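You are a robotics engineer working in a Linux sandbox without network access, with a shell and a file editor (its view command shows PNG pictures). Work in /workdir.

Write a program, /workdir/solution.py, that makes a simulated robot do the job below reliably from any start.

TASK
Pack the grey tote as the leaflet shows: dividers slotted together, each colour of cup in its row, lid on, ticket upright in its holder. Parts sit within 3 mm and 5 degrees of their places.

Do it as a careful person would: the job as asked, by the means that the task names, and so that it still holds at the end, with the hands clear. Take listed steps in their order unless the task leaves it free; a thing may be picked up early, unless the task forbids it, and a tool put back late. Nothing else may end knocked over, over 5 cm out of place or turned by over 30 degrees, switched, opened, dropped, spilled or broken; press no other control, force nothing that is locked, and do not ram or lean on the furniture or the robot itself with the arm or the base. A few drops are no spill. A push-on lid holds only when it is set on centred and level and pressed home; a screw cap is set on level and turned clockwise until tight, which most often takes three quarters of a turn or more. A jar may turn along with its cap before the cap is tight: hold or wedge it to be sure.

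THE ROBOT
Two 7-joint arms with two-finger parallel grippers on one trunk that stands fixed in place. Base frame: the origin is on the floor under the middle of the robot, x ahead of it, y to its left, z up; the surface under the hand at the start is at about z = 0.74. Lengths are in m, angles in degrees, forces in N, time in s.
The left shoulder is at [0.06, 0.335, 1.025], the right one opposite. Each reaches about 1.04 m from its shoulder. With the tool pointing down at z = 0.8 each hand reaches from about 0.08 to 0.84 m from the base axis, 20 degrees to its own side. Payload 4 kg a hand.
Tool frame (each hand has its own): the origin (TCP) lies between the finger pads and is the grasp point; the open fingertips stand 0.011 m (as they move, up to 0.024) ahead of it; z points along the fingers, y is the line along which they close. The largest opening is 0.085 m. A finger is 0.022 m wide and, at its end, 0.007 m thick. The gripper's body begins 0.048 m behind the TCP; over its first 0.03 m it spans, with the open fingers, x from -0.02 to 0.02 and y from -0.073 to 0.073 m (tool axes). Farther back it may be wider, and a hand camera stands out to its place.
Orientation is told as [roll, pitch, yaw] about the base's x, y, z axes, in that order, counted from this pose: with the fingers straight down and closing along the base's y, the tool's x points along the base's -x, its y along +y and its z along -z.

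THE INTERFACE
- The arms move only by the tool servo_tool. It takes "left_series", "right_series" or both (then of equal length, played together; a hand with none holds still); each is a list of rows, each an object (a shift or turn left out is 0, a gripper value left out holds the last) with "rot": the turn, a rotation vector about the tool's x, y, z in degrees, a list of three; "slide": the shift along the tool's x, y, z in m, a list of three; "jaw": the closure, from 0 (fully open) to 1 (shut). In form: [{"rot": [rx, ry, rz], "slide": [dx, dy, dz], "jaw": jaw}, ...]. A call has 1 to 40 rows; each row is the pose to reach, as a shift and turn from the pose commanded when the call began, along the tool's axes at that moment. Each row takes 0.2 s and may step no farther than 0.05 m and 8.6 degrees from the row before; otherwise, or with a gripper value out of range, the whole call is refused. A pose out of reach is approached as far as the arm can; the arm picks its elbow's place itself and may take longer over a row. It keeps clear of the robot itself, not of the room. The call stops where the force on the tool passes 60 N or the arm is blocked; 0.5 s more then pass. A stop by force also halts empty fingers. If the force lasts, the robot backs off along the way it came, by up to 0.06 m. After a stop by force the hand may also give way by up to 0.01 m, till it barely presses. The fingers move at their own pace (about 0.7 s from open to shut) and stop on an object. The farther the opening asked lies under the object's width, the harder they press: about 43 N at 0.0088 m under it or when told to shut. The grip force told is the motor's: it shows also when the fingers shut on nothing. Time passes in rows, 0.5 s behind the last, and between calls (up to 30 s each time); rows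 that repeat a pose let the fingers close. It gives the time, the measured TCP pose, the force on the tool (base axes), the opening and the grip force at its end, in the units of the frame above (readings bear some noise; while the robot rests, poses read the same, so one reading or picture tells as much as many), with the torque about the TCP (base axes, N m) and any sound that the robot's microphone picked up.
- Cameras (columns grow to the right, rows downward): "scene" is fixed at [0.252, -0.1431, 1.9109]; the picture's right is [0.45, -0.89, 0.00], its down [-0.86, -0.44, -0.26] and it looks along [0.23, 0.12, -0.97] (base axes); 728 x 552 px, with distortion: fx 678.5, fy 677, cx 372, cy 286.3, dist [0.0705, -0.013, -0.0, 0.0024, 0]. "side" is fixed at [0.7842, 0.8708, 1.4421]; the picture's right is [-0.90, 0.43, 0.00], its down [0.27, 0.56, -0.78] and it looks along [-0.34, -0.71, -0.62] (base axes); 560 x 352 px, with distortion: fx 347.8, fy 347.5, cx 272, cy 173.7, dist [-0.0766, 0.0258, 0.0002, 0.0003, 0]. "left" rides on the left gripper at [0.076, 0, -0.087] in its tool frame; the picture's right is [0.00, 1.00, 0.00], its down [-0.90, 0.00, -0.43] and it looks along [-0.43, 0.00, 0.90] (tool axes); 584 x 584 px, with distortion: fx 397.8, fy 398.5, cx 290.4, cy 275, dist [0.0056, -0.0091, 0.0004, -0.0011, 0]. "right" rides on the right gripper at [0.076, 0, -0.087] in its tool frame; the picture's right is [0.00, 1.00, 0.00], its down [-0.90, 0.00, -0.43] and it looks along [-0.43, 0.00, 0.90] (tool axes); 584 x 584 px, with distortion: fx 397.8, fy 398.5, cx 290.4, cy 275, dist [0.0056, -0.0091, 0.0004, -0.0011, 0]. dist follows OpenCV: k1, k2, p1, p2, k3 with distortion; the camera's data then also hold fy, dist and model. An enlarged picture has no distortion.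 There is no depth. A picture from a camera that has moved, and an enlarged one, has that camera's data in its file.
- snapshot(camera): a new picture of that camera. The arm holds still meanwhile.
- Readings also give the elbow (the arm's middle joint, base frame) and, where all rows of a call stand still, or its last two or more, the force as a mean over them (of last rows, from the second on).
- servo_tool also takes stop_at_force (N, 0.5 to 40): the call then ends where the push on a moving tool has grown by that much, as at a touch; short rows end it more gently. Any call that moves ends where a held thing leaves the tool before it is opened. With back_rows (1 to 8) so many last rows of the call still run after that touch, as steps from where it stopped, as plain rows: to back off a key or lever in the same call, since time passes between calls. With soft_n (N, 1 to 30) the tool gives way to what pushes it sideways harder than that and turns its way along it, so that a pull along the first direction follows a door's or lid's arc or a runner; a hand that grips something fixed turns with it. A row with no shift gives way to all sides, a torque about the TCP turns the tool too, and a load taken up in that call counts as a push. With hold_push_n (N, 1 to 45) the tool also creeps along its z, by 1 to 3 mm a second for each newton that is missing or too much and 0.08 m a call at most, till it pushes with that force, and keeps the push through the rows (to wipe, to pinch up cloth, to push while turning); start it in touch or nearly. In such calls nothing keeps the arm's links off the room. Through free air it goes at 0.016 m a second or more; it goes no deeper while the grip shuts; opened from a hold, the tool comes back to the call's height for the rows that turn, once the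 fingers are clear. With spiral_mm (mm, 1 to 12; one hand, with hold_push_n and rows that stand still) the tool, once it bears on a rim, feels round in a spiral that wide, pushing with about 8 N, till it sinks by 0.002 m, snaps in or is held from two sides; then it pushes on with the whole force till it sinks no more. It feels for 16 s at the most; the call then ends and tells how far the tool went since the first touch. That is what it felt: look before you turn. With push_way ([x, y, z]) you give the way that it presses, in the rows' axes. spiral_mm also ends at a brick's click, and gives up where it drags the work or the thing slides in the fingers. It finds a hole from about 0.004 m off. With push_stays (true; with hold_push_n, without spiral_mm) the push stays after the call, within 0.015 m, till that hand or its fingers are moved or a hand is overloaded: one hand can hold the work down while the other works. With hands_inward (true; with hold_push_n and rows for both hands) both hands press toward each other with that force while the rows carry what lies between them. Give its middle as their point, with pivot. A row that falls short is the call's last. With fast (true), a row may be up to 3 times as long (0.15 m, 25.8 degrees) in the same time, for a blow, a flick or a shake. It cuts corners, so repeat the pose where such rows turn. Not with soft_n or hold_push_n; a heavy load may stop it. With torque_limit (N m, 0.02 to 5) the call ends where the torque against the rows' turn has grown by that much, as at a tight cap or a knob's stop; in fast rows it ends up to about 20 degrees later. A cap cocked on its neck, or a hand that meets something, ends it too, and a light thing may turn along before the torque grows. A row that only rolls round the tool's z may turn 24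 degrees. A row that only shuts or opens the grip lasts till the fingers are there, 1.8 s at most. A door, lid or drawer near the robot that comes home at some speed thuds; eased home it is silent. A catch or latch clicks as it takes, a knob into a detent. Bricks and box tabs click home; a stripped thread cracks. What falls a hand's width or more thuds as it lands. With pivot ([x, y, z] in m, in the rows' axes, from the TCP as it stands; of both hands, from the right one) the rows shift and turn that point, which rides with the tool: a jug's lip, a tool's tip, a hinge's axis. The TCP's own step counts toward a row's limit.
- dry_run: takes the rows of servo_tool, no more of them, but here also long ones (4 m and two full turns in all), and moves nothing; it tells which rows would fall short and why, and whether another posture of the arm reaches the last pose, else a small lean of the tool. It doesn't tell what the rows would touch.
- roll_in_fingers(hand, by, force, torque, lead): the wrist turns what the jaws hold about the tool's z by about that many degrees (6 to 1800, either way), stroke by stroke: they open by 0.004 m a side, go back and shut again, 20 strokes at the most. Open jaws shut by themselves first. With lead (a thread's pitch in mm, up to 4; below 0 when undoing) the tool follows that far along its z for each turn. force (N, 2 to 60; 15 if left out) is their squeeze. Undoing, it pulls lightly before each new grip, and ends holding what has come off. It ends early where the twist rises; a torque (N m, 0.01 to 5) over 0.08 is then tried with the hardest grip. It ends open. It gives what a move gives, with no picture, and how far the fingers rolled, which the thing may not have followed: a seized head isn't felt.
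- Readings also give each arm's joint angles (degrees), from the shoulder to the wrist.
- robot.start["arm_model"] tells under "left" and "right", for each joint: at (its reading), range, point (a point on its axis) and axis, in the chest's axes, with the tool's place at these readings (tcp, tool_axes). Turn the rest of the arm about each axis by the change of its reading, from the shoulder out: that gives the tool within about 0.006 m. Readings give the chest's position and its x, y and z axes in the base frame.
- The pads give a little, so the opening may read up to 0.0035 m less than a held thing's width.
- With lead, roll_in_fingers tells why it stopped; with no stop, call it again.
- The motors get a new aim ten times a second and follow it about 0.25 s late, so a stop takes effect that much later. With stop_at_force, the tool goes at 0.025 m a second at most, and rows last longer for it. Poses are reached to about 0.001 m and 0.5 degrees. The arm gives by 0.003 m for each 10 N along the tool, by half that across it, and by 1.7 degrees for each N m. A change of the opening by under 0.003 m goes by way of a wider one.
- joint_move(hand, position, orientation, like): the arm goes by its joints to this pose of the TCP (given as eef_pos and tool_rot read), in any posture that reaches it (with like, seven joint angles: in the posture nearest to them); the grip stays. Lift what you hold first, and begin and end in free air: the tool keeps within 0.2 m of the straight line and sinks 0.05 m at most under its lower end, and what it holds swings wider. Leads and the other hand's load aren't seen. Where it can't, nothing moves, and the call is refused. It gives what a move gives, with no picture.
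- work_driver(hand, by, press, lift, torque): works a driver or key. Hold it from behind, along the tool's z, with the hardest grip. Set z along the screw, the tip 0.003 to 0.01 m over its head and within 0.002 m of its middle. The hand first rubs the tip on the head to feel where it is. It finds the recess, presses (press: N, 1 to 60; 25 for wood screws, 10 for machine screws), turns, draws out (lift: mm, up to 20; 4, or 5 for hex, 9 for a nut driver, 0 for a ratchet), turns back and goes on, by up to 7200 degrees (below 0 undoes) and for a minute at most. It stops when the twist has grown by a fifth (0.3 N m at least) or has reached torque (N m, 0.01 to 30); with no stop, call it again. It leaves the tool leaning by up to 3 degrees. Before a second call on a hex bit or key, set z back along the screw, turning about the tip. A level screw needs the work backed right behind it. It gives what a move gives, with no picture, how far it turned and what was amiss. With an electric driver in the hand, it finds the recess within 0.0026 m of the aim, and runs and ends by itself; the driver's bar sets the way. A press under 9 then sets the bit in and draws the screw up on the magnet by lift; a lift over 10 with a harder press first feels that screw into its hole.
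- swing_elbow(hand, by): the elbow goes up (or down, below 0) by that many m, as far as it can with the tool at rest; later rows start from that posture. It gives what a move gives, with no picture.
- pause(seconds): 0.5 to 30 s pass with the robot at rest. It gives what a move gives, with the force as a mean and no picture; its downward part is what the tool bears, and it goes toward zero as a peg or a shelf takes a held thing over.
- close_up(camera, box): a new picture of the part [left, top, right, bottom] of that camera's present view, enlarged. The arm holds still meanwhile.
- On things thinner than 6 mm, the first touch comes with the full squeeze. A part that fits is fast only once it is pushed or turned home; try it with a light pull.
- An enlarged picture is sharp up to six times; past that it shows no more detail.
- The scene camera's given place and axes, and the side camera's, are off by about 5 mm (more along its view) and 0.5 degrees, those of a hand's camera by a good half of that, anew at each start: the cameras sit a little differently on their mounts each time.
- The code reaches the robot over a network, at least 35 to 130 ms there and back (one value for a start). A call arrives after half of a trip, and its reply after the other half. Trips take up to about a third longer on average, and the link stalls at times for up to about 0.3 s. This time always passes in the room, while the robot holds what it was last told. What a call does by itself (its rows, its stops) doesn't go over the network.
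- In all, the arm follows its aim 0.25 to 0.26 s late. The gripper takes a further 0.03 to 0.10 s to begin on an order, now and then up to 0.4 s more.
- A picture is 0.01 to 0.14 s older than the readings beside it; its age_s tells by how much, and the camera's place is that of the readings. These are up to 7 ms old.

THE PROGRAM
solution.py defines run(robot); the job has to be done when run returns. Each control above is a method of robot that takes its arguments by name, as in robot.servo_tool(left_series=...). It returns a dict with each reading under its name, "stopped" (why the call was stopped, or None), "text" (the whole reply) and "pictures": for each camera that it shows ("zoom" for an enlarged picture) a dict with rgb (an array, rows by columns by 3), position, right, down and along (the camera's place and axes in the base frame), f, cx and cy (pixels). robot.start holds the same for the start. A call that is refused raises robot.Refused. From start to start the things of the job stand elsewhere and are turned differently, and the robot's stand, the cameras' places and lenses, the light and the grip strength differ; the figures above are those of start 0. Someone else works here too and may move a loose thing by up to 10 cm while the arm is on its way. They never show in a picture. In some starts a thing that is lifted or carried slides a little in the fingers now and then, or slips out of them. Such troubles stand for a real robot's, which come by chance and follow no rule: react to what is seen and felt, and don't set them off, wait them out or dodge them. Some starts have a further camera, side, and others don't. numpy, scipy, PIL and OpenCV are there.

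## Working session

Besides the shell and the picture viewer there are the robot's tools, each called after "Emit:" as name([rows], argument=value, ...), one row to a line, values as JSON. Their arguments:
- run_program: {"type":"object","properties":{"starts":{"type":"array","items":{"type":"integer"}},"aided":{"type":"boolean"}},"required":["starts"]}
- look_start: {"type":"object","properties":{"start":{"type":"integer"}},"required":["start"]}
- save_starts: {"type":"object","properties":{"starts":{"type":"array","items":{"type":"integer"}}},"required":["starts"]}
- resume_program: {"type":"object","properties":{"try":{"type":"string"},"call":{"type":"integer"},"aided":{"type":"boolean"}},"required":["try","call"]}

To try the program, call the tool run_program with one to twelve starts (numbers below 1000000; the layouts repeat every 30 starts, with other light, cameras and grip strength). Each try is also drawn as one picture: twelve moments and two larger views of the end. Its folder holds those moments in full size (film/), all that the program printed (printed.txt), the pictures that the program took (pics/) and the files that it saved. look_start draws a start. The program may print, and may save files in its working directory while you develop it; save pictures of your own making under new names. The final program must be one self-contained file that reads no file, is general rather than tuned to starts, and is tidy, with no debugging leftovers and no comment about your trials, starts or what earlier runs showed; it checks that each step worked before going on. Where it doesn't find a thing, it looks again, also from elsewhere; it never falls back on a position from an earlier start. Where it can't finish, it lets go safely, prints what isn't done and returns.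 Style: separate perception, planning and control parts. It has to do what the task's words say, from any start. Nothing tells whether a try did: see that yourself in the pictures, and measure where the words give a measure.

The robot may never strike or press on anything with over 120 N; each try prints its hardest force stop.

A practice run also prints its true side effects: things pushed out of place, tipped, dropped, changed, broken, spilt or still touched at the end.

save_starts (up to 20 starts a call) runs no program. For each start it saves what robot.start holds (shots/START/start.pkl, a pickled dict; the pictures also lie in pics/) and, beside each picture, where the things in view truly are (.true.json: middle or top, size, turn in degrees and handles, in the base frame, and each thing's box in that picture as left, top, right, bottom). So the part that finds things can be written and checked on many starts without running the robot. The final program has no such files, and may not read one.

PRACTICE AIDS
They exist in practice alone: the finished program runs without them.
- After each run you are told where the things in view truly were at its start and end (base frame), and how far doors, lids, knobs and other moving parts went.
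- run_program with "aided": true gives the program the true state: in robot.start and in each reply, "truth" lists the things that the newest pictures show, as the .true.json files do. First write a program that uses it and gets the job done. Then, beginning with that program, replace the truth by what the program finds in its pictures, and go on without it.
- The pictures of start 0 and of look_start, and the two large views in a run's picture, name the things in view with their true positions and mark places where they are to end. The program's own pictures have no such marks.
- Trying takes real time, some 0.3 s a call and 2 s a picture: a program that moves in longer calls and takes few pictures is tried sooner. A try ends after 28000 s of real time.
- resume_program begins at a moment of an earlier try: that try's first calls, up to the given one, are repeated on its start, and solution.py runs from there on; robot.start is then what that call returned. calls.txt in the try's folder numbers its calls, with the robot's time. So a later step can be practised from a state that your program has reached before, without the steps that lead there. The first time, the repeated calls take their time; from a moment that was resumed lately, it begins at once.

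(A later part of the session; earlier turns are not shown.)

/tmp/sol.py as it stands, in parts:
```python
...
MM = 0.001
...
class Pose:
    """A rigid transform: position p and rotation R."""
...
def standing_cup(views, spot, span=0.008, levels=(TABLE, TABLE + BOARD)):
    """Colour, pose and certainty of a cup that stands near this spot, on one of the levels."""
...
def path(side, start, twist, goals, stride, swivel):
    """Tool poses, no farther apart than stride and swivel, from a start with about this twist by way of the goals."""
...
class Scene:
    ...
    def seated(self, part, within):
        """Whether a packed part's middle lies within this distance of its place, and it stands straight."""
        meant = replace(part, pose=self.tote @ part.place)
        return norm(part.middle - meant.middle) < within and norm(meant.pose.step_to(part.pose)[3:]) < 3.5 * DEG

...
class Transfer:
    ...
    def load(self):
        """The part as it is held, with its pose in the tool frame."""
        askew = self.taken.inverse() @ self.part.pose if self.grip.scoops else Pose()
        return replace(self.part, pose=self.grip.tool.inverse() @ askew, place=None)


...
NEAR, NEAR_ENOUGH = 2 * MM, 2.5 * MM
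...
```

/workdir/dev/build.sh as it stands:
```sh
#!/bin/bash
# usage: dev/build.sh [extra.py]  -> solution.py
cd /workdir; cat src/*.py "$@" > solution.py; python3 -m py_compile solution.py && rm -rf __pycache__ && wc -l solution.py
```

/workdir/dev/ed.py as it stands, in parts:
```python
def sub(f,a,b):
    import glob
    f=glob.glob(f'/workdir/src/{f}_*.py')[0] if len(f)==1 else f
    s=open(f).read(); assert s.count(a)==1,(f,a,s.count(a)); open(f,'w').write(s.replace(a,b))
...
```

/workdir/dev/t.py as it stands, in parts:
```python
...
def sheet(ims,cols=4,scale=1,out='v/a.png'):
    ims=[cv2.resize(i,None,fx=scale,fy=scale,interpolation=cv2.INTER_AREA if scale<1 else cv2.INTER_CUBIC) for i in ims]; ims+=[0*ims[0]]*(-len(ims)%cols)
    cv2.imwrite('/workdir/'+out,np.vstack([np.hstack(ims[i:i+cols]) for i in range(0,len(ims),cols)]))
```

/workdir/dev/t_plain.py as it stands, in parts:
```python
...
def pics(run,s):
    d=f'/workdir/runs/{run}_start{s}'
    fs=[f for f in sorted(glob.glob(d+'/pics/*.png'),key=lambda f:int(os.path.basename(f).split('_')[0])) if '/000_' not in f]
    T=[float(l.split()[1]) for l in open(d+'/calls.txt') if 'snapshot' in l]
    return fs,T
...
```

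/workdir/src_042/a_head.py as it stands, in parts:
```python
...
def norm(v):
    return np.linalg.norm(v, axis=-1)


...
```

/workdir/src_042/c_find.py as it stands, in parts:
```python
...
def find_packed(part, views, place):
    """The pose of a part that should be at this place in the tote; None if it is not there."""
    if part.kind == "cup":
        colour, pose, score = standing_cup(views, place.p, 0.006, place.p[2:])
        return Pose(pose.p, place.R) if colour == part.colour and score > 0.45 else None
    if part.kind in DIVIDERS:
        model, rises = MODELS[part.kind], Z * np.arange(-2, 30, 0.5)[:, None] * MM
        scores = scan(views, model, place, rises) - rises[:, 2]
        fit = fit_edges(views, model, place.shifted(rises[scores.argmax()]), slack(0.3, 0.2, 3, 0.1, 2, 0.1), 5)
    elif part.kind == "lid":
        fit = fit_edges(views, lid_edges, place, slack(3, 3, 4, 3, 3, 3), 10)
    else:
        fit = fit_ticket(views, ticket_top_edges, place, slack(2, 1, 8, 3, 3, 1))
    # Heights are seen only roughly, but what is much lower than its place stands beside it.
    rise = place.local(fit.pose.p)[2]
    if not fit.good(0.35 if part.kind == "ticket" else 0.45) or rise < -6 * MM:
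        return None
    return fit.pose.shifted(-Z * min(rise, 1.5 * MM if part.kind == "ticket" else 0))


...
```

```bash
cd /workdir/dev; cat t_acc.py; cat drift.py; nproc; grep -n "def standing_cup" -A28 ../src/c_find.py; for s in 374 383 379 367 356 373 375 348; do r=044; [ $s -lt 372 ] && r=043; [ $s -lt 360 ] && r=042; (python3 t_plain.py $r $s &) ; done; sleep 100; ls /tmp/cups_04*
```

```text
import numpy as np,sys
np.set_printoptions(precision=2,suppress=True,linewidth=160)
PL={'L':[(0,29),(0,-29)],'S':[(x,0) for x in(-58,0,58)]}
CP=[(x,y) for y in (58,0,-58) for x in(-87,-29,29,87)]
def R(a): return np.array([[np.cos(a),-np.sin(a)],[np.sin(a),np.cos(a)]])
D=[];run=sys.argv[1]
for ln in open(f'truth{run}.txt'):
    s,*it=ln.split(); it=[(i[0],np.array(i[1:].split(','),float)) for i in it]
    r=np.load(f'/tmp/cups_{run}_{s}.npy')
    if not len(r): continue
    ks=np.unique(r[:,1]); n=[(r[:,1]==k).sum() for k in ks]; last=[k for k,m in zip(ks,n) if m>=9][-2:]
    surv={i:r[(r[:,0]==i)&np.isin(r[:,1],last)][:,3:5].mean(0) for i in range(12)}
    first={i:r[r[:,0]==i][0] for i in range(12)}
    a0=np.radians(it[0][1][2]); best=None
    for da in np.radians(np.linspace(-.5,.5,21)):
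      for dx in np.linspace(-.5,.5,7):
        for dy in np.linspace(-.5,.5,7):
            a=a0+da; o=it[0][1][:2]+(dx,dy)+R(a)@(0,3.5)
            c=sum(min(np.linalg.norm((p[:2]-o)@R(a)-q) for q in PL[k])**2 for k,p in it[1:] if k in PL)
            tr={}
            for k,p in it:
                if k in 'bgw':
                    l=(p-o)@R(a); i=int(np.argmin(np.linalg.norm(l-CP,axis=1))); tr[i]=l-CP[i]
            d=np.array([tr[i]-surv[i] for i in tr]); c+=((d-d.mean(0))**2).sum()
            if best is None or c<best[0]: best=c,tr
    tr=best[1]
    print(s,'true',np.sort([np.linalg.norm(v) for v in tr.values()])[::-1][:3],'survey',np.sort([np.linalg.norm(v) for v in surv.values()])[::-1][:3],'mean diff',np.mean([tr[i]-surv[i] for i in tr],0))
    for i in tr: D.append((int(s),i,*tr[i],*surv[i],*first[i][3:5],first[i][1] in last))
D=np.array(D)
for row in range(3):
    q=D[D[:,1]//4==row]; print('row',row,'true mean',q[:,2:4].mean(0),'sd',q[:,2:4].std(0),'true-survey',(q[:,2:4]-q[:,4:6]).mean(0),(q[:,2:4]-q[:,4:6]).std(0),'survey-first',(q[:,4:6]-q[:,6:8])[q[:,8]==0].std(0))
for col in range(4):
    q=D[D[:,1]%4==col]; print('col',col,'true mean',q[:,2:4].mean(0),'true-survey',(q[:,2:4]-q[:,4:6]).mean(0))
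print(D[np.linalg.norm(D[:,2:4],axis=1)>1.8])
import sys,re,glob,numpy as np
for d in sorted(glob.glob(f'/workdir/runs/{sys.argv[1]}_start*')):
    last=None; step=''; out=[]; first=None
    for l in open(d+'/log.txt'):
        if ' TAKE ' in l: step=l.split('TAKE ')[1].split(' [')[0]
        m=re.search(r'^\[(\d+)\] TOTE \[\s*(\S+)\s+(\S+).*yaw (\S+)',l)
        if m:
            p=np.array([float(m[2]),float(m[3]),float(m[4])]); first=p if first is None else first
            if last is not None and (np.linalg.norm((p-last)[:2])>1.3 or abs(p[2]-last[2])>0.7): out.append(f"{m[1]}:{step[:9]} {np.round(p-last,1).tolist()}")
            last=p
    if last is not None: print(d[-12:],'total',np.round(last-first,1),' | '.join(out))
2
395:def standing_cup(views, spot, span=0.008, levels=(TABLE, TABLE + BOARD)):
396-    """Colour, pose and certainty of a cup that stands near this spot, on one of the levels."""
397-    guesses = [scanned(views, cup_rim_edges, [Pose((*spot[:2], height))], span)[0] for height in levels]
398-    fit = max((fit_edges(views, cup_rim_edges, guess, slack(5, 5, 0.2, 0.05, 0.05, 0.01), 4) for guess in guesses),
399-              key=lambda fit: fit.support)
400-    colour, evidence = rim_evidence(views, fit.pose)
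401-    return colour, fit.pose, evidence * fit.support ** 0.5
402-
403-
404-def fallen_cup(views, guesses, span=0.008, reaches=(4,)):
405-    fits = [fit_edges(views, cup_edges, guess, cup_slack(guess), reach)
406-            for guess in scanned(views, cup_edges, guesses, span)[:3] for reach in reaches]
407-    fit = max(fits, key=lambda fit: fit.support)
408-    colour, evidence = body_evidence(views, fit.pose)
409-    return colour, fit.pose, evidence * fit.support ** 0.5
410-
411-
412-def find_cups(views, ground, hidden=()):
413-    """The cups on the table, but for those whose image falls on one of the hidden solids."""
414-    sights = [view.without(*hidden) for view in views]
415-    rim = ring((CUP_RADIUS + CUP_BORE) / 2, 0)
416-    spots = ground.seek_outline(views, TABLE + BOARD / 2 + CUP_HEIGHT, rim, [0], 0.22, 0.03, 40)
417-    spots += ground.seek_outline(views, TABLE + CUP_RADIUS, CUP_SIDE, np.arange(0, 360, 15) * DEG, 0.28, 0.03, 40)
418-    fallen = [UPSIDE_DOWN] + [Pose.flat(0, 0, 0, yaw * DEG) @ ON_ITS_SIDE for yaw in range(0, 360, 15)]
419-    found = []
420-    for spot in spots:
421-        foot = Pose(spot.p + Z * BOARD / 2)
422-        probe = foot(circle(0.008, 0.7 * CUP_HEIGHT, 4))
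423-        showing = [view for view, sight in zip(views, sights) if sight.shows(view.project(probe)).all()]
/tmp/cups_042_348.npy
/tmp/cups_042_356.npy
/tmp/cups_043_367.npy
/tmp/cups_044_373.npy
/tmp/cups_044_374.npy
/tmp/cups_044_375.npy
/tmp/cups_044_379.npy
/tmp/cups_044_383.npy
```

```bash
cd /workdir/dev; (timeout 560 python3 t_plain.py 044 372 376 377 378 380 381 382; timeout 300 python3 t_plain.py 043 360 361 362 363 364 365 366) & (timeout 400 python3 t_plain.py 042 349 350 351 352 353 354 355 357 358 359; timeout 150 python3 t_plain.py 043 368 369 370 371) ; wait; for r in 042 043 044; do python3 t_acc.py $r; done
```

```text
348 true [2.39 1.9  1.44] survey [1.61 1.2  1.16] mean diff [0.39 0.27]
349 true [2.05 1.2  1.18] survey [1.55 1.53 1.32] mean diff [-0.17 -0.43]
350 true [2.15 1.47 0.91] survey [1.52 1.23 1.22] mean diff [-0.2   0.21]
351 true [2.12 2.06 1.45] survey [1.5  1.27 1.24] mean diff [ 0.16 -0.38]
352 true [1.2  1.19 1.11] survey [1.55 1.16 0.98] mean diff [-0.12 -0.43]
353 true [2.39 1.43 0.97] survey [4.05 1.56 1.19] mean diff [-0.34 -0.27]
354 true [1.45 1.35 1.31] survey [1.12 1.12 0.83] mean diff [-0.3   0.16]
355 true [2.24 2.03 1.71] survey [1.79 1.64 1.63] mean diff [ 0.09 -0.01]
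356 true [2.35 1.52 1.48] survey [2.13 1.56 1.39] mean diff [-0.08 -0.13]
357 true [1.87 1.8  1.53] survey [1.34 1.33 1.15] mean diff [-0.02 -0.35]
358 true [1.47 1.43 1.19] survey [1.32 1.23 0.96] mean diff [-0.01 -0.26]
359 true [1.85 1.65 1.5 ] survey [1.98 1.67 1.2 ] mean diff [ 0.01 -0.23]
row 0 true mean [0.17 0.37] sd [0.83 0.82] true-survey [0.01 0.13] [0.45 0.42] survey-first [0.43 0.4 ]
row 1 true mean [-0.09 -0.04] sd [0.74 0.71] true-survey [ 0.  -0.2] [0.42 0.35] survey-first [0.48 0.28]
row 2 true mean [-0.17 -0.27] sd [0.82 0.77] true-survey [-0.15 -0.3 ] [0.68 0.36] survey-first [0.6  0.28]
col 0 true mean [-0.44 -0.09] true-survey [-0.41 -0.21]
col 1 true mean [-0.12 -0.16] true-survey [-0.03 -0.14]
col 2 true mean [-0.07  0.04] true-survey [ 0.11 -0.15]
col 3 true mean [0.4  0.08] true-survey [ 0.09 -0.13]
[[348.    11.     1.88  -0.3    1.13  -0.42   1.07  -0.43   1.  ]
 [348.     1.     1.54   1.83   1.15   1.13   1.08   1.34   0.  ]
 [349.     8.    -1.86  -0.87  -0.7    0.31  -1.63  -0.42   0.  ]
 [350.     5.    -1.84  -1.12  -1.31  -0.78  -1.11  -0.9    0.  ]
 [351.    10.     0.77  -1.91   0.38  -1.21   0.14  -1.2    0.  ]
 [351.     9.    -0.64  -2.02  -0.6   -1.38  -0.9   -1.39   0.  ]
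 [353.     9.     1.17  -2.09   0.93  -1.25   0.71  -1.56   0.  ]
 [355.    11.     2.01  -1.     1.35  -0.91   0.93  -0.63   0.  ]
 [355.     1.     1.75   1.04   1.36   0.49   1.11   0.9    0.  ]
 [356.     1.    -1.58   1.74  -1.41   1.6   -0.76   1.48   0.  ]
 [357.     9.    -1.39  -1.15  -0.85  -0.43  -1.04  -0.78   0.  ]
 [357.     4.    -0.91  -1.63  -0.4   -0.99  -1.13  -1.27   0.  ]
 [359.     4.    -1.79  -0.5   -1.2    0.03  -1.19  -0.15   0.  ]]
360 true [1.96 1.74 1.4 ] survey [2.12 1.62 1.18] mean diff [ 0.03 -0.16]
361 true [1.99 1.92 0.83] survey [1.8  1.76 1.44] mean diff [-0.12 -0.18]
362 true [1.97 1.62 1.2 ] survey [1.95 1.61 1.  ] mean diff [-0.11 -0.17]
363 true [0.85 0.76 0.65] survey [1.06 0.9  0.71] mean diff [-0.17  0.22]
364 true [1.83 1.26 1.17] survey [1.67 1.34 1.02] mean diff [-0.   -0.41]
365 true [2.38 2.11 1.79] survey [1.83 1.68 1.54] mean diff [0.01 0.26]
366 true [1.79 1.74 1.57] survey [2.01 1.49 1.36] mean diff [0.1  0.14]
367 true [2.45 2.12 1.85] survey [1.69 1.45 1.44] mean diff [-0.01 -0.35]
368 true [1.81 1.35 1.28] survey [1.91 1.27 1.23] mean diff [ 0.64 -0.53]
369 true [2.16 1.08 1.06] survey [1.49 1.32 1.17] mean diff [ 0.12 -0.11]
370 true [2.27 1.97 1.28] survey [2.28 1.46 1.35] mean diff [-0.11 -0.04]
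row 0 true mean [0.4  0.23] sd [0.95 0.68] true-survey [0.09 0.07] [0.44 0.27] survey-first [0.44 0.3 ]
row 1 true mean [-0.06  0.05] sd [0.86 0.64] true-survey [-0.02 -0.04] [0.39 0.4 ] survey-first [0.35 0.44]
row 2 true mean [ 0.04 -0.63] sd [0.79 0.71] true-survey [ 0.05 -0.34] [0.39 0.37] survey-first [0.37 0.27]
col 0 true mean [-0.61 -0.09] true-survey [-0.24 -0.16]
col 1 true mean [0.33 0.06] true-survey [ 0.1  -0.06]
col 2 true mean [ 0.26 -0.24] true-survey [ 0.05 -0.12]
col 3 true mean [ 0.54 -0.28] true-survey [ 0.3  -0.13]
[[360.    11.     1.03  -1.67   1.11  -1.18   1.    -1.14   1.  ]
 [361.    10.    -1.25  -1.56  -1.02  -1.02  -0.69  -1.25   0.  ]
 [361.     4.    -1.55   1.14  -1.12   1.35  -1.22   1.38   0.  ]
 [362.     0.    -1.66   1.08  -0.91   1.33  -1.42   1.97   0.  ]
 [364.     7.     0.6   -1.73   0.19  -1.66   0.51  -1.77   0.  ]
 [365.    10.     0.95  -2.18   0.64  -1.72   0.19  -1.54   0.  ]
 [365.     4.    -2.06  -0.46  -1.52  -0.28  -1.86  -0.2    0.  ]
 [367.    10.    -1.45  -1.98  -1.02  -1.35  -0.8   -1.68   0.  ]
 [367.     8.    -0.45  -2.08  -0.38  -1.22  -0.55  -1.4    0.  ]
 [367.     5.     1.5   -1.02   1.11  -0.93   0.95  -1.22   0.  ]
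 [367.     4.    -1.5   -1.08  -1.2   -0.79  -1.63  -1.04   0.  ]
 [367.     0.    -1.55   0.92  -0.87   0.99  -1.27   1.15   0.  ]
 [368.     9.     1.51  -1.     0.2   -0.19   0.39  -0.22   0.  ]
 [369.     2.     1.87  -1.09   1.22  -0.87   0.25  -0.65   0.  ]
 [370.     8.    -1.77  -0.87  -1.35  -0.54  -1.45  -0.95   0.  ]
 [370.     2.     2.02   1.03   2.07   0.97   1.67   1.05   0.  ]]
372 true [1.36 1.27 1.08] survey [1.27 1.26 1.22] mean diff [ 0.05 -0.09]
373 true [2.4  2.16 1.79] survey [1.97 1.87 1.86] mean diff [-0.3  -0.31]
374 true [2.69 1.17 1.08] survey [1.9  1.64 1.39] mean diff [-0.1  -0.39]
375 true [1.81 1.67 1.  ] survey [1.3  1.2  0.94] mean diff [-0.37  0.11]
376 true [1.45 1.34 1.01] survey [1.78 1.22 0.96] mean diff [0.06 0.1 ]
377 true [1.68 1.18 1.08] survey [1.27 1.04 1.03] mean diff [-0.55  0.14]
378 true [2.27 1.59 1.3 ] survey [1.7  1.66 1.26] mean diff [0.07 0.26]
379 true [2.46 1.89 1.75] survey [1.81 1.33 1.33] mean diff [ 0.14 -0.36]
380 true [1.77 1.34 1.33] survey [1.71 1.21 0.81] mean diff [-0.3   0.49]
381 true [2.42 1.99 1.48] survey [1.81 1.5  1.23] mean diff [-0.18 -0.27]
382 true [1.61 1.2  0.96] survey [1.69 0.96 0.85] mean diff [0.07 0.13]
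383 true [2.79 1.77 1.17] survey [2.3  1.22 1.13] mean diff [-0.1   0.16]
row 0 true mean [-0.12  0.42] sd [0.7  0.73] true-survey [-0.27  0.24] [0.4  0.45] survey-first [0.4 0.3]
row 1 true mean [-0.2   0.14] sd [0.8 0.6] true-survey [-0.12 -0.  ] [0.36 0.38] survey-first [0.43 0.35]
row 2 true mean [ 0.12 -0.14] sd [1.03 0.75] true-survey [-0.03 -0.18] [0.43 0.38] survey-first [0.37 0.31]
col 0 true mean [-0.3   0.05] true-survey [-0.35  0.01]
col 1 true mean [0.05 0.32] true-survey [-0.19  0.11]
col 2 true mean [-0.25  0.08] true-survey [-0.13 -0.02]
col 3 true mean [ 0.33 -0.03] true-survey [ 0.23 -0.15]
[[373.    11.     2.11   0.43   1.69   0.8    1.59   0.72   1.  ]
 [373.     9.    -2.37  -0.38  -1.94  -0.31  -1.94  -0.31   1.  ]
 [374.    10.    -1.81  -2.    -1.56  -1.08  -0.98  -1.2    0.  ]
 [375.    10.    -1.69  -0.65  -1.01  -0.81  -0.85  -0.92   0.  ]
 [378.    11.     1.95  -1.16   1.43  -0.93   1.23  -0.91   1.  ]
 [379.     8.    -1.45   1.21  -1.09   1.44  -1.43   1.19   0.  ]
 [379.    10.    -0.35  -2.44  -0.29  -1.3   -1.04  -1.42   0.  ]
 [381.     4.    -2.42   0.07  -1.78   0.36  -2.11   0.17   0.  ]
 [381.     1.    -0.48  -1.94  -0.15  -1.5   -0.08  -1.11   0.  ]
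 [383.    11.     2.79  -0.     2.28   0.26   2.23   0.37   0.  ]]
```

```bash
cd /workdir/dev; grep -n "CUP_\|^TOTE\|FLOOR" ../src/a_head.py | head -20; grep -n "def cup_rim_edges" -A14 ../src/c_find.py; grep -n "NEAR" ../src/*.py
cat > t_bias.py <<'E'
from t_plain import *
import json
np.set_printoptions(precision=2,suppress=True,linewidth=160)
PL={'L':[(0,29),(0,-29)],'S':[(x,0) for x in(-58,0,58)]}
CP=np.array([(x,y) for y in (58,0,-58) for x in(-87,-29,29,87)])
def R(a): return np.array([[np.cos(a),-np.sin(a)],[np.sin(a),np.cos(a)]])
rows=[]
for run in sys.argv[1:]:
  for ln in open(f'truth{run}.txt'):
    s,*it=ln.split(); it=[(i[0],np.array(i[1:].split(','),float)) for i in it]
    r=np.load(f'/tmp/cups_{run}_{s}.npy')
    if not len(r): continue
    fs,T=pics(run,s)
    ks=np.unique(r[:,1]); n=[(r[:,1]==k).sum() for k in ks]; last=[k for k,m in zip(ks,n) if m>=9][-2:]
    surv={i:r[(r[:,0]==i)&np.isin(r[:,1],last)][:,3:5].mean(0) for i in range(12)}
    a0=np.radians(it[0][1][2]); best=None
    for da in np.radians(np.linspace(-.5,.5,21)):
      for dx in np.linspace(-.5,.5,5):
        for dy in np.linspace(-.5,.5,5):
            a=a0+da; o=it[0][1][:2]+(dx,dy)+R(a)@(0,3.5)
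            c=sum(min(np.linalg.norm((p[:2]-o)@R(a)-q) for q in PL[k])**2 for k,p in it[1:] if k in PL)
            tr={}
            for k,p in it:
                if k in 'bgw':
                    l=(p-o)@R(a); i=int(np.argmin(np.linalg.norm(l-CP,axis=1))); tr[i]=l-CP[i]
            d=np.array([tr[i]-surv[i] for i in tr]); c+=((d-d.mean(0))**2).sum()
            if best is None or c<best[0]: best=c,tr,a,o
    _,tr,a,o=best
    for i in tr:
        q=r[r[:,0]==i]
        for j,row in enumerate(q):
            cam=np.array(json.load(open(fs[int(row[1])][:-4]+'.json'))['position'])*1e3
            slope=(CP[i]-(cam[:2]-o)@R(a))/(cam[2]-790)
            kind=1 if row[1] in last else 0 if j==0 else 2
            rows.append((int(s),i,kind,*tr[i],*row[3:5],*slope,cam[2]-790))
D=np.array(rows); np.save('/tmp/bias.npy',D)
for kind in range(3):
    q=D[D[:,2]==kind]; e=q[:,3:5]-q[:,5:7]; ok=norm(e,axis=1)<2; q=q[ok]; e=e[ok]; sl=q[:,7:9]
    dz=(e*sl).sum()/(sl*sl).sum()
    print(kind,len(q),(~ok).sum(),'h %.0f slope rms %.2f dz %.2f'%(q[:,9].mean(),np.sqrt((sl**2).sum(1).mean()),dz),'mean',e.mean(0),'sd',e.std(0),'->',(e-dz*sl).mean(0),(e-dz*sl).std(0))
    for row in range(3):
        m=q[:,1]//4==row; print('   row',row,'dz %.2f'%((e[m]*sl[m]).sum()/(sl[m]**2).sum()),(e-dz*sl)[m].mean(0))
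E
python3 t_bias.py 042 043 044
```

```text
131:TOTE = np.array([235, 177, 58]) * MM
132:TOTE_WALL, TOTE_FLOOR, PITCH = 3 * MM, 4 * MM, 58 * MM
140:CUP_HEIGHT, CUP_RADIUS, CUP_BORE = 46 * MM, 23 * MM, 20.5 * MM
141:CUP_PROFILE = np.array([(0, 14.5), (2, 14.5), (8, 20), (22, 22.4), (35, 22.9), (46, 23)]) * MM
145:DIVIDER_PLACES = ([("long divider", Pose.flat(0, y * PITCH, TOTE_FLOOR)) for y in (0.5, -0.5)]
146:                  + [("short divider", Pose.flat(x * PITCH, 0, TOTE_FLOOR, np.pi / 2)) for x in (0, -1, 1)])
147:CUP_PLACES = [(colour, Pose.flat(x * PITCH, y * PITCH, TOTE_FLOOR))
166:CUP_POINTS = np.concatenate([circle(radius, height) for height, radius in CUP_PROFILE])
169:          "ticket": [corners(*block(TICKET))], "cup": [CUP_POINTS]}
../src/b_view.py:95:        return cv2.remap(image, grid, None, cv2.INTER_LINEAR).reshape(pixels.shape[:-1] + image.shape[2:])
../src/j_job.py:6:NEAR, NEAR_ENOUGH = 2 * MM, 2.5 * MM
../src/j_job.py:206:        if part.kind == "lid" and pose.p[2] - TABLE - LID_PLACE.p[2] < NEAR:
../src/j_job.py:268:        for within in (NEAR, NEAR, NEAR_ENOUGH):
../src/j_job.py:272:        if not self.sits(place, NEAR_ENOUGH):
../src/j_job.py:297:            if cup is None or cup in unseen or not self.scene.seated(cup, NEAR_ENOUGH):Traceback (most recent call last):
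  File "/workdir/dev/t_bias.py", line 38, in <module>
    q=D[D[:,2]==kind]; e=q[:,3:5]-q[:,5:7]; ok=norm(e,axis=1)<2; q=q[ok]; e=e[ok]; sl=q[:,7:9]
                                               ~~~~^^^^^^^^^^
TypeError: norm() got an unexpected keyword argument 'axis'
```

```bash
cd /workdir/dev; sed -i 's/ok=norm(e,axis=1)/ok=np.linalg.norm(e,axis=1)/' t_bias.py; python3 t_bias.py 042 043 044; grep -n "def cup_rim_edges" -A14 ../src/*.py; grep -n "^TABLE" ../src/a_head.py; grep -n "def fit_edges" -A62 ../src/*.py | cut -d- -f3-
```

```text
0 322 4 h 161 slope rms 0.55 dz 0.39 mean [-0.03 -0.04] sd [0.45 0.47] -> [-0.05 -0.08] [0.42 0.44]
   row 0 dz 0.26 [-0.07 -0.27]
   row 1 dz 0.32 [-0.09 -0.05]
   row 2 dz 0.59 [0.01 0.04]
1 679 2 h 281 slope rms 0.32 dz 0.91 mean [-0.04 -0.09] sd [0.44 0.43] -> [-0.03 -0.07] [0.38 0.4 ]
   row 0 dz 0.90 [-0.04 -0.04]
   row 1 dz 0.93 [-0.04 -0.08]
   row 2 dz 0.89 [-0.01 -0.09]
2 1237 5 h 176 slope rms 0.60 dz 0.46 mean [-0.03  0.01] sd [0.51 0.48] -> [ 0.02 -0.08] [0.46 0.44]
   row 0 dz 0.35 [ 0.03 -0.21]
   row 1 dz 0.60 [ 0.01 -0.01]
   row 2 dz 0.49 [0.04 0.07]
../src/b_view.py:226:def cup_rim_edges(view, pose):
../src/b_view.py-227-    return np.concatenate([CUP_RIM, CUP_LIP])
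../src/b_view.py-228-
../src/b_view.py-229-
../src/b_view.py-230-# ------------------------------------------------------------ fitting edges
../src/b_view.py-231-
../src/b_view.py-232-
../src/b_view.py-233-def place_edges(view, pose, model):
../src/b_view.py-234-    """A model's samples as points, pixels, image normals and lighter sides."""
../src/b_view.py-235-    edges = model(view, pose)
../src/b_view.py-236-    points = pose(edges[:, 0])
../src/b_view.py-237-    pixels, ahead, aside = view.project(points + 1e-4 * np.stack([0 * points, *(
../src/b_view.py-238-        edges[:, k] @ pose.R.T for k in (1, 2))]))
../src/b_view.py-239-    normals = unit(ahead - pixels) @ [[0, 1], [-1, 0]]
../src/b_view.py-240-    return points, pixels, normals, np.sign(((aside - pixels) * normals).sum(1))
129:TABLE = 0.74
../src/b_view.py:283:def fit_edges(views, model, guess, spread, reach=8.0, mounts=()):
    """Moves a model until its edges lie on those of the pictures.

    The given mounts are adjusted along with the pose. Very close pictures show
    more than the model holds, so their pixels are counted in coarser grains.
    """
    pose = guess
    grains = [np.clip(0.16 / norm(guess(model(view, guess)[:, 0]) - view.camera.p).min(), 1, 2.2) for view in views]
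    sigma = np.concatenate([spread] + [Mount.SLACK] * len(mounts))
    reaches = [reach * 0.6 ** k for k in range(8) if reach * 0.6 ** k > 2] + [2.0, 1.5]
    for span in reaches:
        matches = [match_edges(view, pose, model, span * grain) for view, grain in zip(views, grains)]
        for _ in range(4):
            rows, errors = [], []
            for view, grain, (local, seen, normals, _) in zip(views, grains, matches):
                points, camera, normals = pose(local), view.camera, normals / grain
                rays = camera.local(points)
                pull = normals * view.focal / rays[:, 2:]
                pull = np.column_stack([pull, -(pull * rays[:, :2]).sum(1) / rays[:, 2]])
                own = pull @ camera.R.T @ pose.R
                moves = np.hstack([pull, np.cross(rays, pull)])
                rows.append(np.hstack([own, np.cross(local, own)] + [-moves * (view.mount is m) for m in mounts]))
                errors.append(((view.project(points) - seen) * normals).sum(1))
            rows, errors = np.vstack(rows), np.concatenate(errors)
            weights = 1 / (1 + (3 * errors / span) ** 2) ** 2 / (span / 1.5) ** 2
            drift = np.concatenate([guess.step_to(pose)] + [Pose().step_to(m.error) for m in mounts])
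            stiffness = rows.T * weights @ rows + np.diag(sigma ** -2.0)
            step = -np.linalg.solve(stiffness, rows.T @ (weights * errors) + drift / sigma ** 2)
            pose = pose @ Pose.of(step[:6])
            for k, mount in enumerate(mounts, 1):
                mount.error = mount.error @ Pose.of(step[6 * k:6 * k + 6])
    shown = sum(match[3] for match in matches)
    return Fit(pose, (np.abs(errors) < 0.8).sum() / max(shown, 1), shown)


def scan(views, model, pose, shifts):
    """How well a model's edges are borne out at each of these small shifts."""
    total, count = np.zeros(len(shifts)), np.zeros(len(shifts))
    for view in views:
        points, pixels, normals, bright = place_edges(view, pose, model)
        middle = points.mean(0)
        probes = pixels + (view.project(middle + shifts) - view.project(middle))[:, None]
        strength = np.maximum(view.edge_strength(probes, normals, bright), 0)
        shown = view.shows(probes)
        total += (strength / (strength + 5) * shown).sum(1)
        count += shown.sum(1)
    return total / (count + 15)


def level_shifts(span, step):
    ticks = np.arange(-span, span + step / 2, step)
    return np.array([(x, y, 0) for x in ticks for y in ticks])
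```

```bash
cd /workdir/dev; cat t_ev2.py; cat ../runs/044_start383/printed.txt; head -3 ../runs/044_start383/calls.txt; awk '$2>195 && $2<560' ../runs/044_start383/calls.txt | cut -c1-110 | grep -v "dry_run" | wc -l; cat t.py | head -50
```

```text
from t_plain import *
ims=[]; n=int(sys.argv[2])
for run,s in eval(sys.argv[1]):
    fs,T=pics(run,s); J=[json.load(open(f[:-4]+'.json')) for f in fs]; z=[j['position'][2] for j in J]; c=0
    for k in range(40,len(fs)-6):
        if min(z[k:k+6])>1.12 and z[k-1]<1.12 and c<1:
            c+=1
            for i in range(k-n,k):
                im=cv2.imread(fs[i]); im=np.clip(255*(im/255.)**.7,0,255).astype(np.uint8); cv2.putText(im,f'{s} #{i} {T[i]} {fs[i][-8]}',(5,35),0,1.2,(0,255,255),2); ims.append(im[:460])
                print(s,i,T[i],os.path.basename(fs[i]),np.round(np.array(J[i]['position'])*1000),np.round(J[i]['along'],2))
sheet(ims,n,1400/584/n)
a long divider: the long divider is not in the fingers
a long divider: the long divider is no longer where it was
a long divider: the long divider is no longer where it was
a long divider: the fingers missed the long divider
a long divider: the long divider is no longer where it was
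The tote is packed.
1 2.6 s swing_elbow
2 6.4 s servo_tool
3 10.1 s servo_tool
209
"""helpers for offline tests of the src parts"""
import sys, glob, json, os, re, time
sys.path.insert(0,'/workdir/dev')
import numpy as np, cv2
from util import loadpic, truth, mont
src=''.join(open(f).read() for f in sorted(glob.glob('/workdir/src/*.py')))
open('/tmp/sol.py','w').write(src); sys.path.insert(0,'/tmp')
import importlib, sol
from sol import *
np.set_printoptions(precision=2,suppress=True,linewidth=160)
def mkview(png,mount=None,opening=0.085):
    v=View(loadpic(png),mount or Mount(),opening); v.name=png; return v
def draw(view,items=(),mask=True,scale=1):
    im=np.clip(view.rgb[:,:,::-1]*1.2,0,255).astype(np.uint8).copy()
    if mask: im[view.free<.5,2]=np.minimum(im[view.free<.5,2].astype(int)+50,255)
    im=cv2.resize(im,None,fx=scale,fy=scale,interpolation=cv2.INTER_CUBIC)
    for it in items:
        pose,model=it[:2]; col=it[2] if len(it)>2 else (0,0,255)
        for u,v in (place_edges(view,pose,model)[1]+.5)*scale-.5:
            if 0<=u<im.shape[1]-1 and 0<=v<im.shape[0]-1: im[int(round(v)),int(round(u))]=col
    return im
def survey(s,run='010'):
    d=f'/workdir/runs/{run}_start{s}/pics'; ml,mr=Mount(),Mount()
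    return [mkview(f,ml) for f in sorted(glob.glob(d+'/*_left.png'))[1:3]]+[mkview(f,mr) for f in sorted(glob.glob(d+'/*_right.png'))[1:5]]
def true_tote(s):
    t=[t for t in truth(s%30) if 'tote' in t['name']][0]
    return Pose.flat(*t['centre'][:2],0.74,t['yaw']*DEG)@Pose((0,.0035,0))
def show(p): return f"{np.round(p.p*1000,1)} yaw {p.yaw/DEG:.2f} tilt {p.tilt/DEG:.2f}"
import pickle
def runviews(run,s):
    d=f'/workdir/runs/{run}_start{s}'; data=pickle.load(open(d+'/data.pkl','rb')); fs=[f for f in sorted(glob.glob(d+'/pics/*.png')) if '/000_' not in f]
    ms={'left':Mount(),'right':Mount()}; out=[]
    for f,e in zip(fs,data):
        v=mkview(f,ms[e['side']],e['opening']); v.tag=e['tag']; v.side=e['side']; v.tool=Pose(e['p'],e['R']); v.exact=Pose(e['pos'],e['axes']); v.opening=e['opening']; out.append(v)
    return out,ms
def mstep(m): return np.round(Pose().step_to(m.error)*[1e3,1e3,1e3,57.3,57.3,57.3],2)
def P(t): return t and Pose(*t)
def replay(run,s=None):
    d=glob.glob(f'/workdir/runs/{run}_start{s if s is not None else "*"}')[0]; data=pickle.load(open(d+'/data.pkl','rb')); fs=[f for f in sorted(glob.glob(d+'/pics/*.png'),key=lambda f:int(os.path.basename(f).split('_')[0])) if '/000_' not in f]
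    class L:
        def __len__(s): return len(data)
        def __getitem__(s,i):
            if isinstance(i,slice): return [s[k] for k in range(len(data))[i]]
            e=data[i]; m=Mount(); m.error=Pose(*e['mount']); m.known=e['known']
            if not m.known:
                k=[q for q in data if q['side']==e['side'] and q['known']]
                if k: m.error=Pose(*k[0]['mount'])
            v=View(loadpic(fs[i]),m,e['opening'],e['sunk']); v.name=fs[i]; v.tag=e['tag']; v.side=e['side']; v.tool=Pose(e['p'],e['R']); v.opening=e['opening']; sc=e['scene']
            v.scene=Scene(P(sc['tote']),P(sc['leaflet']),[Part(k,P(p),c) for k,p,c in sc['loose']],[Part(k,P(p),c,P(q)) for k,p,c,q in sc['packed']],border=sc['border'])
            v.load=e['load'] and Part(e['load'][0],Pose(*e['load'][1:])); return v
```

```bash
cd /workdir/dev; cat > t_win.py <<'E'
from t_plain import *
run,s,a,b,cols=sys.argv[1],sys.argv[2],float(sys.argv[3]),float(sys.argv[4]),int(sys.argv[5])
fs,T=pics(run,s); ims=[]
for i,(f,t) in enumerate(zip(fs,T)):
    if a<=t<=b:
        j=json.load(open(f[:-4]+'.json'))
        print(i,t,f[-8],np.round(np.array(j['position'])*1000),end=' | ')
        if j['position'][2]>1.14 and len(sys.argv)<7: continue
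        im=cv2.imread(f); im=np.clip(255*(im/255.)**.7,0,255).astype(np.uint8); cv2.putText(im,f'#{i} {t} {f[-8]}',(5,45),0,1.6,(0,255,255),3); ims.append(im[:460])
sheet(ims,cols,1500/584/cols)
E
python3 t_win.py 044 383 195 560 6
```

```text
31 203.1 l [608. 368. 985.] | 32 208.8 l [ 455.  404. 1064.] | 33 214.9 l [ 311.  432. 1026.] | 34 221.8 l [ 575.  380. 1037.] | 35 223.5 l [ 454.  403. 1060.] | 36 229.6 l [ 311.  433. 1023.] | 37 236.4 l [ 575.  380. 1033.] | 38 246.7 l [ 461.  403. 1067.] | 39 254.5 l [ 319.  431. 1027.] | 40 263.5 l [ 582.  378. 1037.] | 41 265.4 l [ 460.  402. 1058.] | 42 271.6 l [ 318.  430. 1022.] | 43 278.5 l [ 581.  378. 1033.] | 44 291.9 l [ 605.  140. 1059.] | 45 300.4 l [ 606.  284. 1022.] | 46 307.8 l [ 602.   16. 1032.] | 47 319.5 l [ 412.  447. 1060.] | 48 326.0 l [ 266.  447. 1022.] | 49 332.8 l [ 534.  448. 1033.] | 50 342.2 l [ 456.  404. 1065.] | 51 348.4 l [ 314.  432. 1027.] | 52 355.2 l [ 578.  379. 1037.] | 53 465.4 l [ 460.  402. 1075.] | 54 471.5 l [ 319.  430. 1037.] | 55 478.2 l [ 582.  378. 1047.] | 56 479.9 l [ 460.  402. 1059.] | 57 486.1 l [ 319.  431. 1022.] | 58 494.5 l [ 582.  377. 1033.] | 59 504.8 l [ 468.  428. 1066.] | 60 511.0 l [ 325.  458. 1028.] | 61 519.8 l [ 588.  404. 1039.] | 62 533.6 l [711. 110. 952.] | 63 557.3 l [607. 311. 986.] | 
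```

View /workdir/v/a.png

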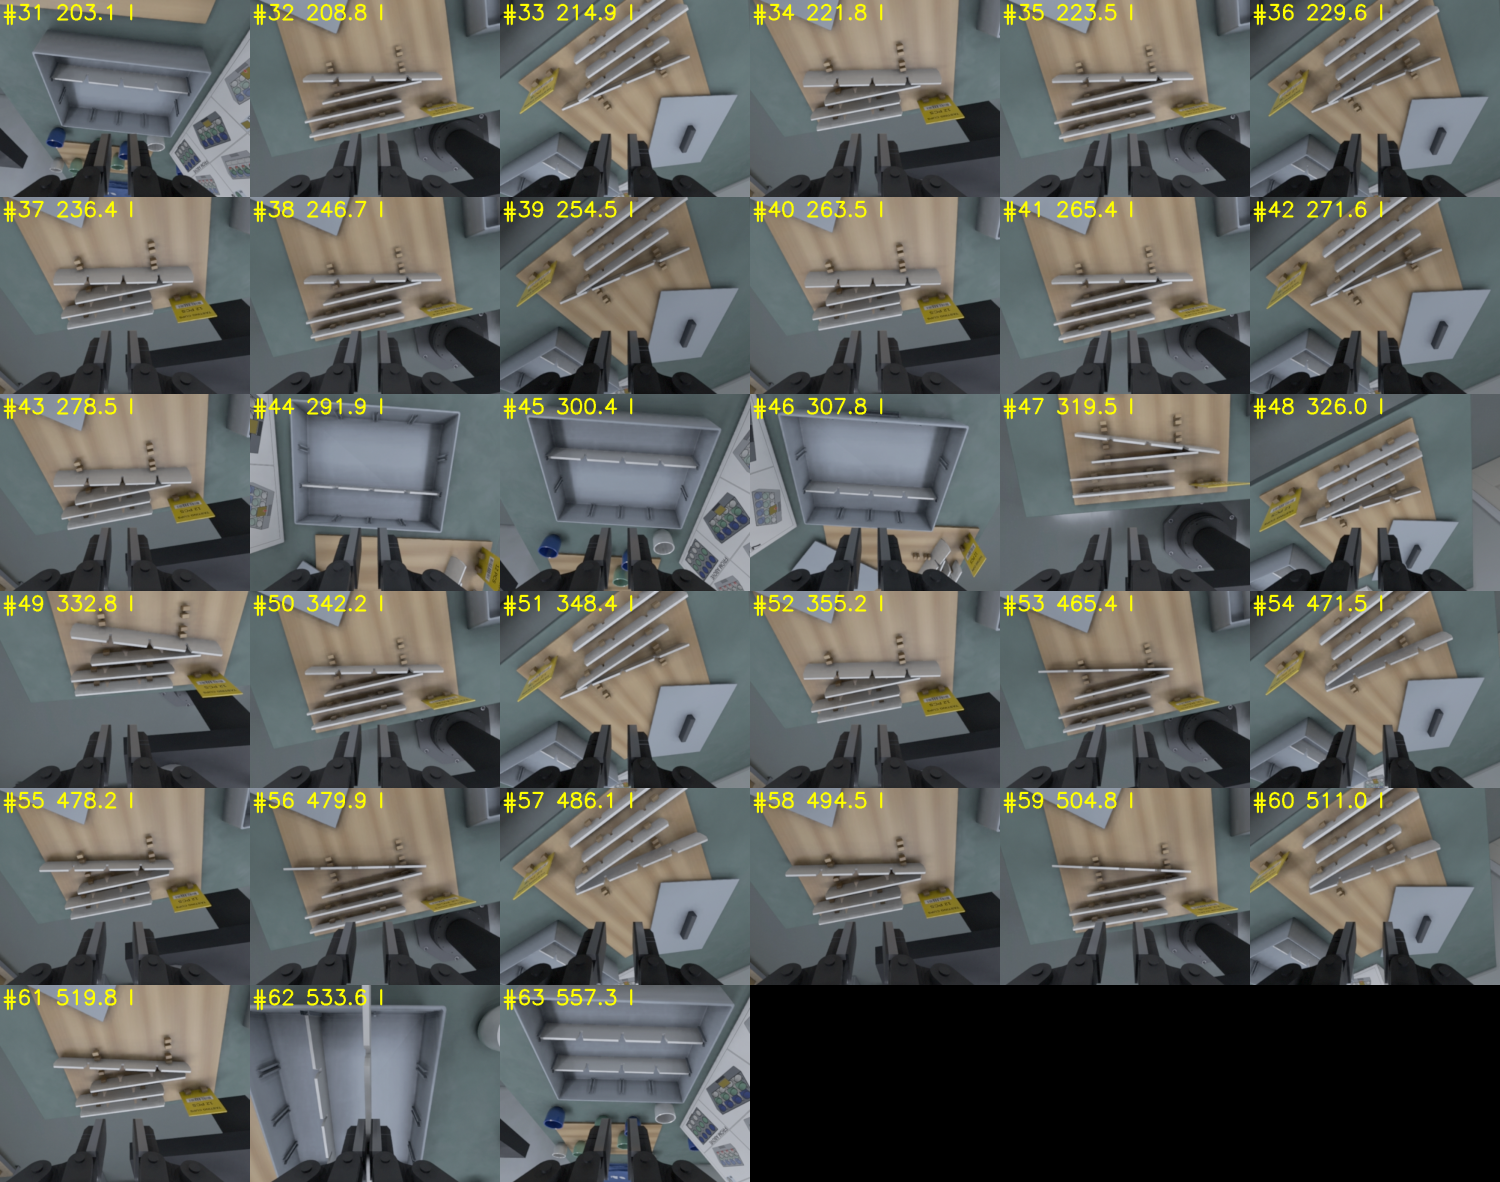

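```bash
cd /workdir; grep -n "CUP_RIM\|CUP_LIP\|cup_rim_edges" src/*.py; sed -n 196,228p src/b_view.py; grep -n "def rim_evidence" -A16 src/c_find.py; cat dev/ed.py
```

```text
src/b_view.py:215:CUP_RIM, CUP_LIP = ring(CUP_RADIUS, CUP_HEIGHT), ring(CUP_BORE, CUP_HEIGHT, 1)
src/b_view.py:222:    near = CUP_RIM[:, 0, :2] @ eye[:2] > CUP_RADIUS ** 2
src/b_view.py:223:    return np.concatenate([edges, CUP_RIM[near], CUP_LIP])
src/b_view.py:226:def cup_rim_edges(view, pose):
src/b_view.py:227:    return np.concatenate([CUP_RIM, CUP_LIP])
src/c_find.py:397:    guesses = [scanned(views, cup_rim_edges, [Pose((*spot[:2], height))], span)[0] for height in levels]
src/c_find.py:398:    fit = max((fit_edges(views, cup_rim_edges, guess, slack(5, 5, 0.2, 0.05, 0.05, 0.01), 4) for guess in guesses),
src/c_find.py:537:    model = MODELS.get(part.kind, cup_rim_edges if part.upright else cup_edges)
    edges = np.concatenate(
        [line((-x, side * y, z), (x, side * y, z), -side * Y) for side in (-1, 1)]
        + [line((side * x, -0.4 * MM, z), (side * x, 0.4 * MM, z), -side * X, trim=0) for side in (-1, 1)])
    return lambda view, pose: edges


def plate_edges(kind):
    return lambda view, pose: outline(view, pose, SOLIDS[kind][0], 90)


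ticket_edges = plate_edges("ticket")


def ticket_top_edges(view, pose):
    """The edges of the ticket that stand out over the lid."""
    edges = outline(view, pose, SOLIDS["ticket"][0], 150)
    return edges[edges[:, 0, 2] > 0.052]


CUP_RIM, CUP_LIP = ring(CUP_RADIUS, CUP_HEIGHT), ring(CUP_BORE, CUP_HEIGHT, 1)


def cup_edges(view, pose):
    edges, eye = outline(view, pose, CUP_POINTS), pose.local(view.camera.p)
    if eye[2] - CUP_HEIGHT < 0.3 * norm(eye):
        return edges
    near = CUP_RIM[:, 0, :2] @ eye[:2] > CUP_RADIUS ** 2
    return np.concatenate([edges, CUP_RIM[near], CUP_LIP])


def cup_rim_edges(view, pose):
    return np.concatenate([CUP_RIM, CUP_LIP])

355:def rim_evidence(views, pose):
356-    """Colour of a standing cup, and the share of its rim that is lighter than the hollow."""
357-    rings = [pose(circle(radius * MM, CUP_HEIGHT, 48)) for radius in (21.7, 17.5)]
358-    rim, hollow = paired_colours(views, lambda view: [view.project(points) for points in rings])
359-    if len(rim) < 20:
360-        return None, 0.0
361-    return colour_name(np.median(rim + hollow, 0)), np.mean(rim.max(1) > 1.1 * hollow.max(1))
362-
363-
364-def body_evidence(views, pose):
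365-    """Colour of a cup seen from outside, and how well its body stands out as one patch."""
366-    def inside_and_outside(view):
367-        border, middle = view.project(pose(outline(view, pose, CUP_POINTS)[:, 0])), view.project(pose(CUP_MIDDLE))
368-        return [middle + (border - middle) * share for share in (0.72, 1.2)]
369-
370-    inside, outside = (np.log(colours + 12) for colours in paired_colours(views, inside_and_outside))
371-    if len(inside) < 25:
def sub(f,a,b):
    import glob
    f=glob.glob(f'/workdir/src/{f}_*.py')[0] if len(f)==1 else f
    s=open(f).read(); assert s.count(a)==1,(f,a,s.count(a)); open(f,'w').write(s.replace(a,b))
def between(f,a,b,new):
    """replace from the start of a up to (not including) b"""
    import glob
    f=glob.glob(f'/workdir/src/{f}_*.py')[0] if len(f)==1 else f
    s=open(f).read(); assert s.count(a)==1,(f,a,s.count(a)); i=s.index(a); k=s.index(b,i+1) if b else len(s); open(f,'w').write(s[:i]+new+s[k:])
```

```bash
cd /workdir; python3 - <<'E'
import sys; sys.path.insert(0,'dev')
from ed import *
sub('c','''        colour, pose, score = standing_cup(views, place.p, 0.006, place.p[2:])
        return Pose(pose.p, place.R) if colour == part.colour and score > 0.45 else None
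''','''        # The edges of a rim show a little under the cup's top, which matters at this precision.
        colour, pose, score = standing_cup(views, place.p, 0.006, place.p[2:] - 0.6 * MM)
        return Pose((*pose.p[:2], place.p[2]), place.R) if colour == part.colour and score > 0.45 else None
''')
sub('j','cup in unseen or not self.scene.seated(cup, NEAR_ENOUGH)','cup in unseen or not self.scene.seated(cup, NEAR)')
E
dev/build.sh; python3 dev/lint.py; diff -r src_042 src; mkdir -p /tmp/old_cups; cp /tmp/cups_044_* /tmp/old_cups/; cd dev; (python3 t_plain.py 044 372 373 374 375 376 377 & python3 t_plain.py 044 378 379 380 381 382 383; wait); python3 t_bias.py 044; python3 t_acc.py 044 | head -19; python3 - <<'E'
import numpy as np
print([(len(np.load(f'/tmp/old_cups/cups_044_{s}.npy')),len(np.load(f'/tmp/cups_044_{s}.npy'))) for s in range(372,384)])
E
```

```text
2599 solution.py
unused: ['__call__', '__matmul__', 'run']
cup_rim_edges {'view', 'pose'}
attrs never read: set() []
diff -r src_042/c_find.py src/c_find.py
552,553c552,554
<         colour, pose, score = standing_cup(views, place.p, 0.006, place.p[2:])
<         return Pose(pose.p, place.R) if colour == part.colour and score > 0.45 else None
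---
>         # The edges of a rim show a little under the cup's top, which matters at this precision.
>         colour, pose, score = standing_cup(views, place.p, 0.006, place.p[2:] - 0.6 * MM)
>         return Pose((*pose.p[:2], place.p[2]), place.R) if colour == part.colour and score > 0.45 else None
diff -r src_042/j_job.py src/j_job.py
297c297
<             if cup is None or cup in unseen or not self.scene.seated(cup, NEAR_ENOUGH):
---
>             if cup is None or cup in unseen or not self.scene.seated(cup, NEAR):
0 112 0 h 162 slope rms 0.56 dz -0.13 mean [-0.07 -0.03] sd [0.42 0.51] -> [-0.07 -0.01] [0.41 0.51]
   row 0 dz -0.40 [-0.21 -0.3 ]
   row 1 dz -0.15 [-0.06  0.02]
   row 2 dz 0.14 [0.05 0.18]
1 239 0 h 277 slope rms 0.32 dz 0.27 mean [-0.1  -0.01] sd [0.37 0.43] -> [-0.09 -0.  ] [0.37 0.43]
   row 0 dz 0.44 [-0.2   0.01]
   row 1 dz 0.22 [-0.1  -0.01]
   row 2 dz 0.19 [-0.02 -0.01]
2 431 1 h 169 slope rms 0.61 dz 0.01 mean [-0.03 -0.04] sd [0.44 0.46] -> [-0.03 -0.04] [0.44 0.46]
   row 0 dz -0.12 [-0.09 -0.23]
   row 1 dz 0.12 [0.03 0.08]
   row 2 dz 0.14 [0.03 0.24]
372 true [1.36 1.27 1.08] survey [1.32 1.25 1.12] mean diff [ 0.07 -0.1 ]
373 true [2.4  2.16 1.79] survey [2.01 1.96 1.81] mean diff [-0.3  -0.31]
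374 true [2.69 1.17 1.08] survey [1.91 1.79 1.52] mean diff [-0.1  -0.38]
375 true [1.81 1.67 1.  ] survey [1.33 1.16 0.92] mean diff [-0.39  0.14]
376 true [1.45 1.34 1.01] survey [1.61 1.43 1.07] mean diff [0.07 0.13]
377 true [1.68 1.18 1.08] survey [1.19 1.13 0.98] mean diff [-0.56  0.18]
378 true [2.27 1.59 1.3 ] survey [1.92 1.65 1.24] mean diff [0.09 0.29]
379 true [2.46 1.89 1.75] survey [1.84 1.49 1.44] mean diff [ 0.14 -0.36]
380 true [1.77 1.34 1.33] survey [1.71 1.43 0.95] mean diff [-0.22  0.49]
381 true [2.42 1.96 1.49] survey [2.02 1.36 1.32] mean diff [-0.16 -0.25]
382 true [1.61 1.2  0.96] survey [1.81 1.05 0.79] mean diff [0.06 0.14]
383 true [2.79 1.77 1.17] survey [2.47 1.26 1.1 ] mean diff [-0.12  0.12]
row 0 true mean [-0.12  0.42] sd [0.7  0.73] true-survey [-0.23  0.09] [0.36 0.44] survey-first [0.39 0.26]
row 1 true mean [-0.2   0.14] sd [0.8 0.6] true-survey [-0.11 -0.  ] [0.31 0.38] survey-first [0.38 0.33]
row 2 true mean [ 0.11 -0.14] sd [1.03 0.74] true-survey [-0.04 -0.06] [0.4  0.38] survey-first [0.32 0.21]
col 0 true mean [-0.3   0.06] true-survey [-0.15  0.02]
col 1 true mean [0.05 0.32] true-survey [-0.13  0.1 ]
col 2 true mean [-0.25  0.08] true-survey [-0.2  -0.02]
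col 3 true mean [ 0.33 -0.04] true-survey [ 0.04 -0.12]
[(73, 73), (97, 97), (76, 76), (75, 75), (81, 81), (52, 52), (62, 62), (112, 112), (83, 83), (82, 82), (79, 79), (86, 86)]
```

```bash
cd /workdir; rm -rf src_045; cp -r src src_045; cat src/*.py | cmp - solution.py && echo same
```

```text
same
```

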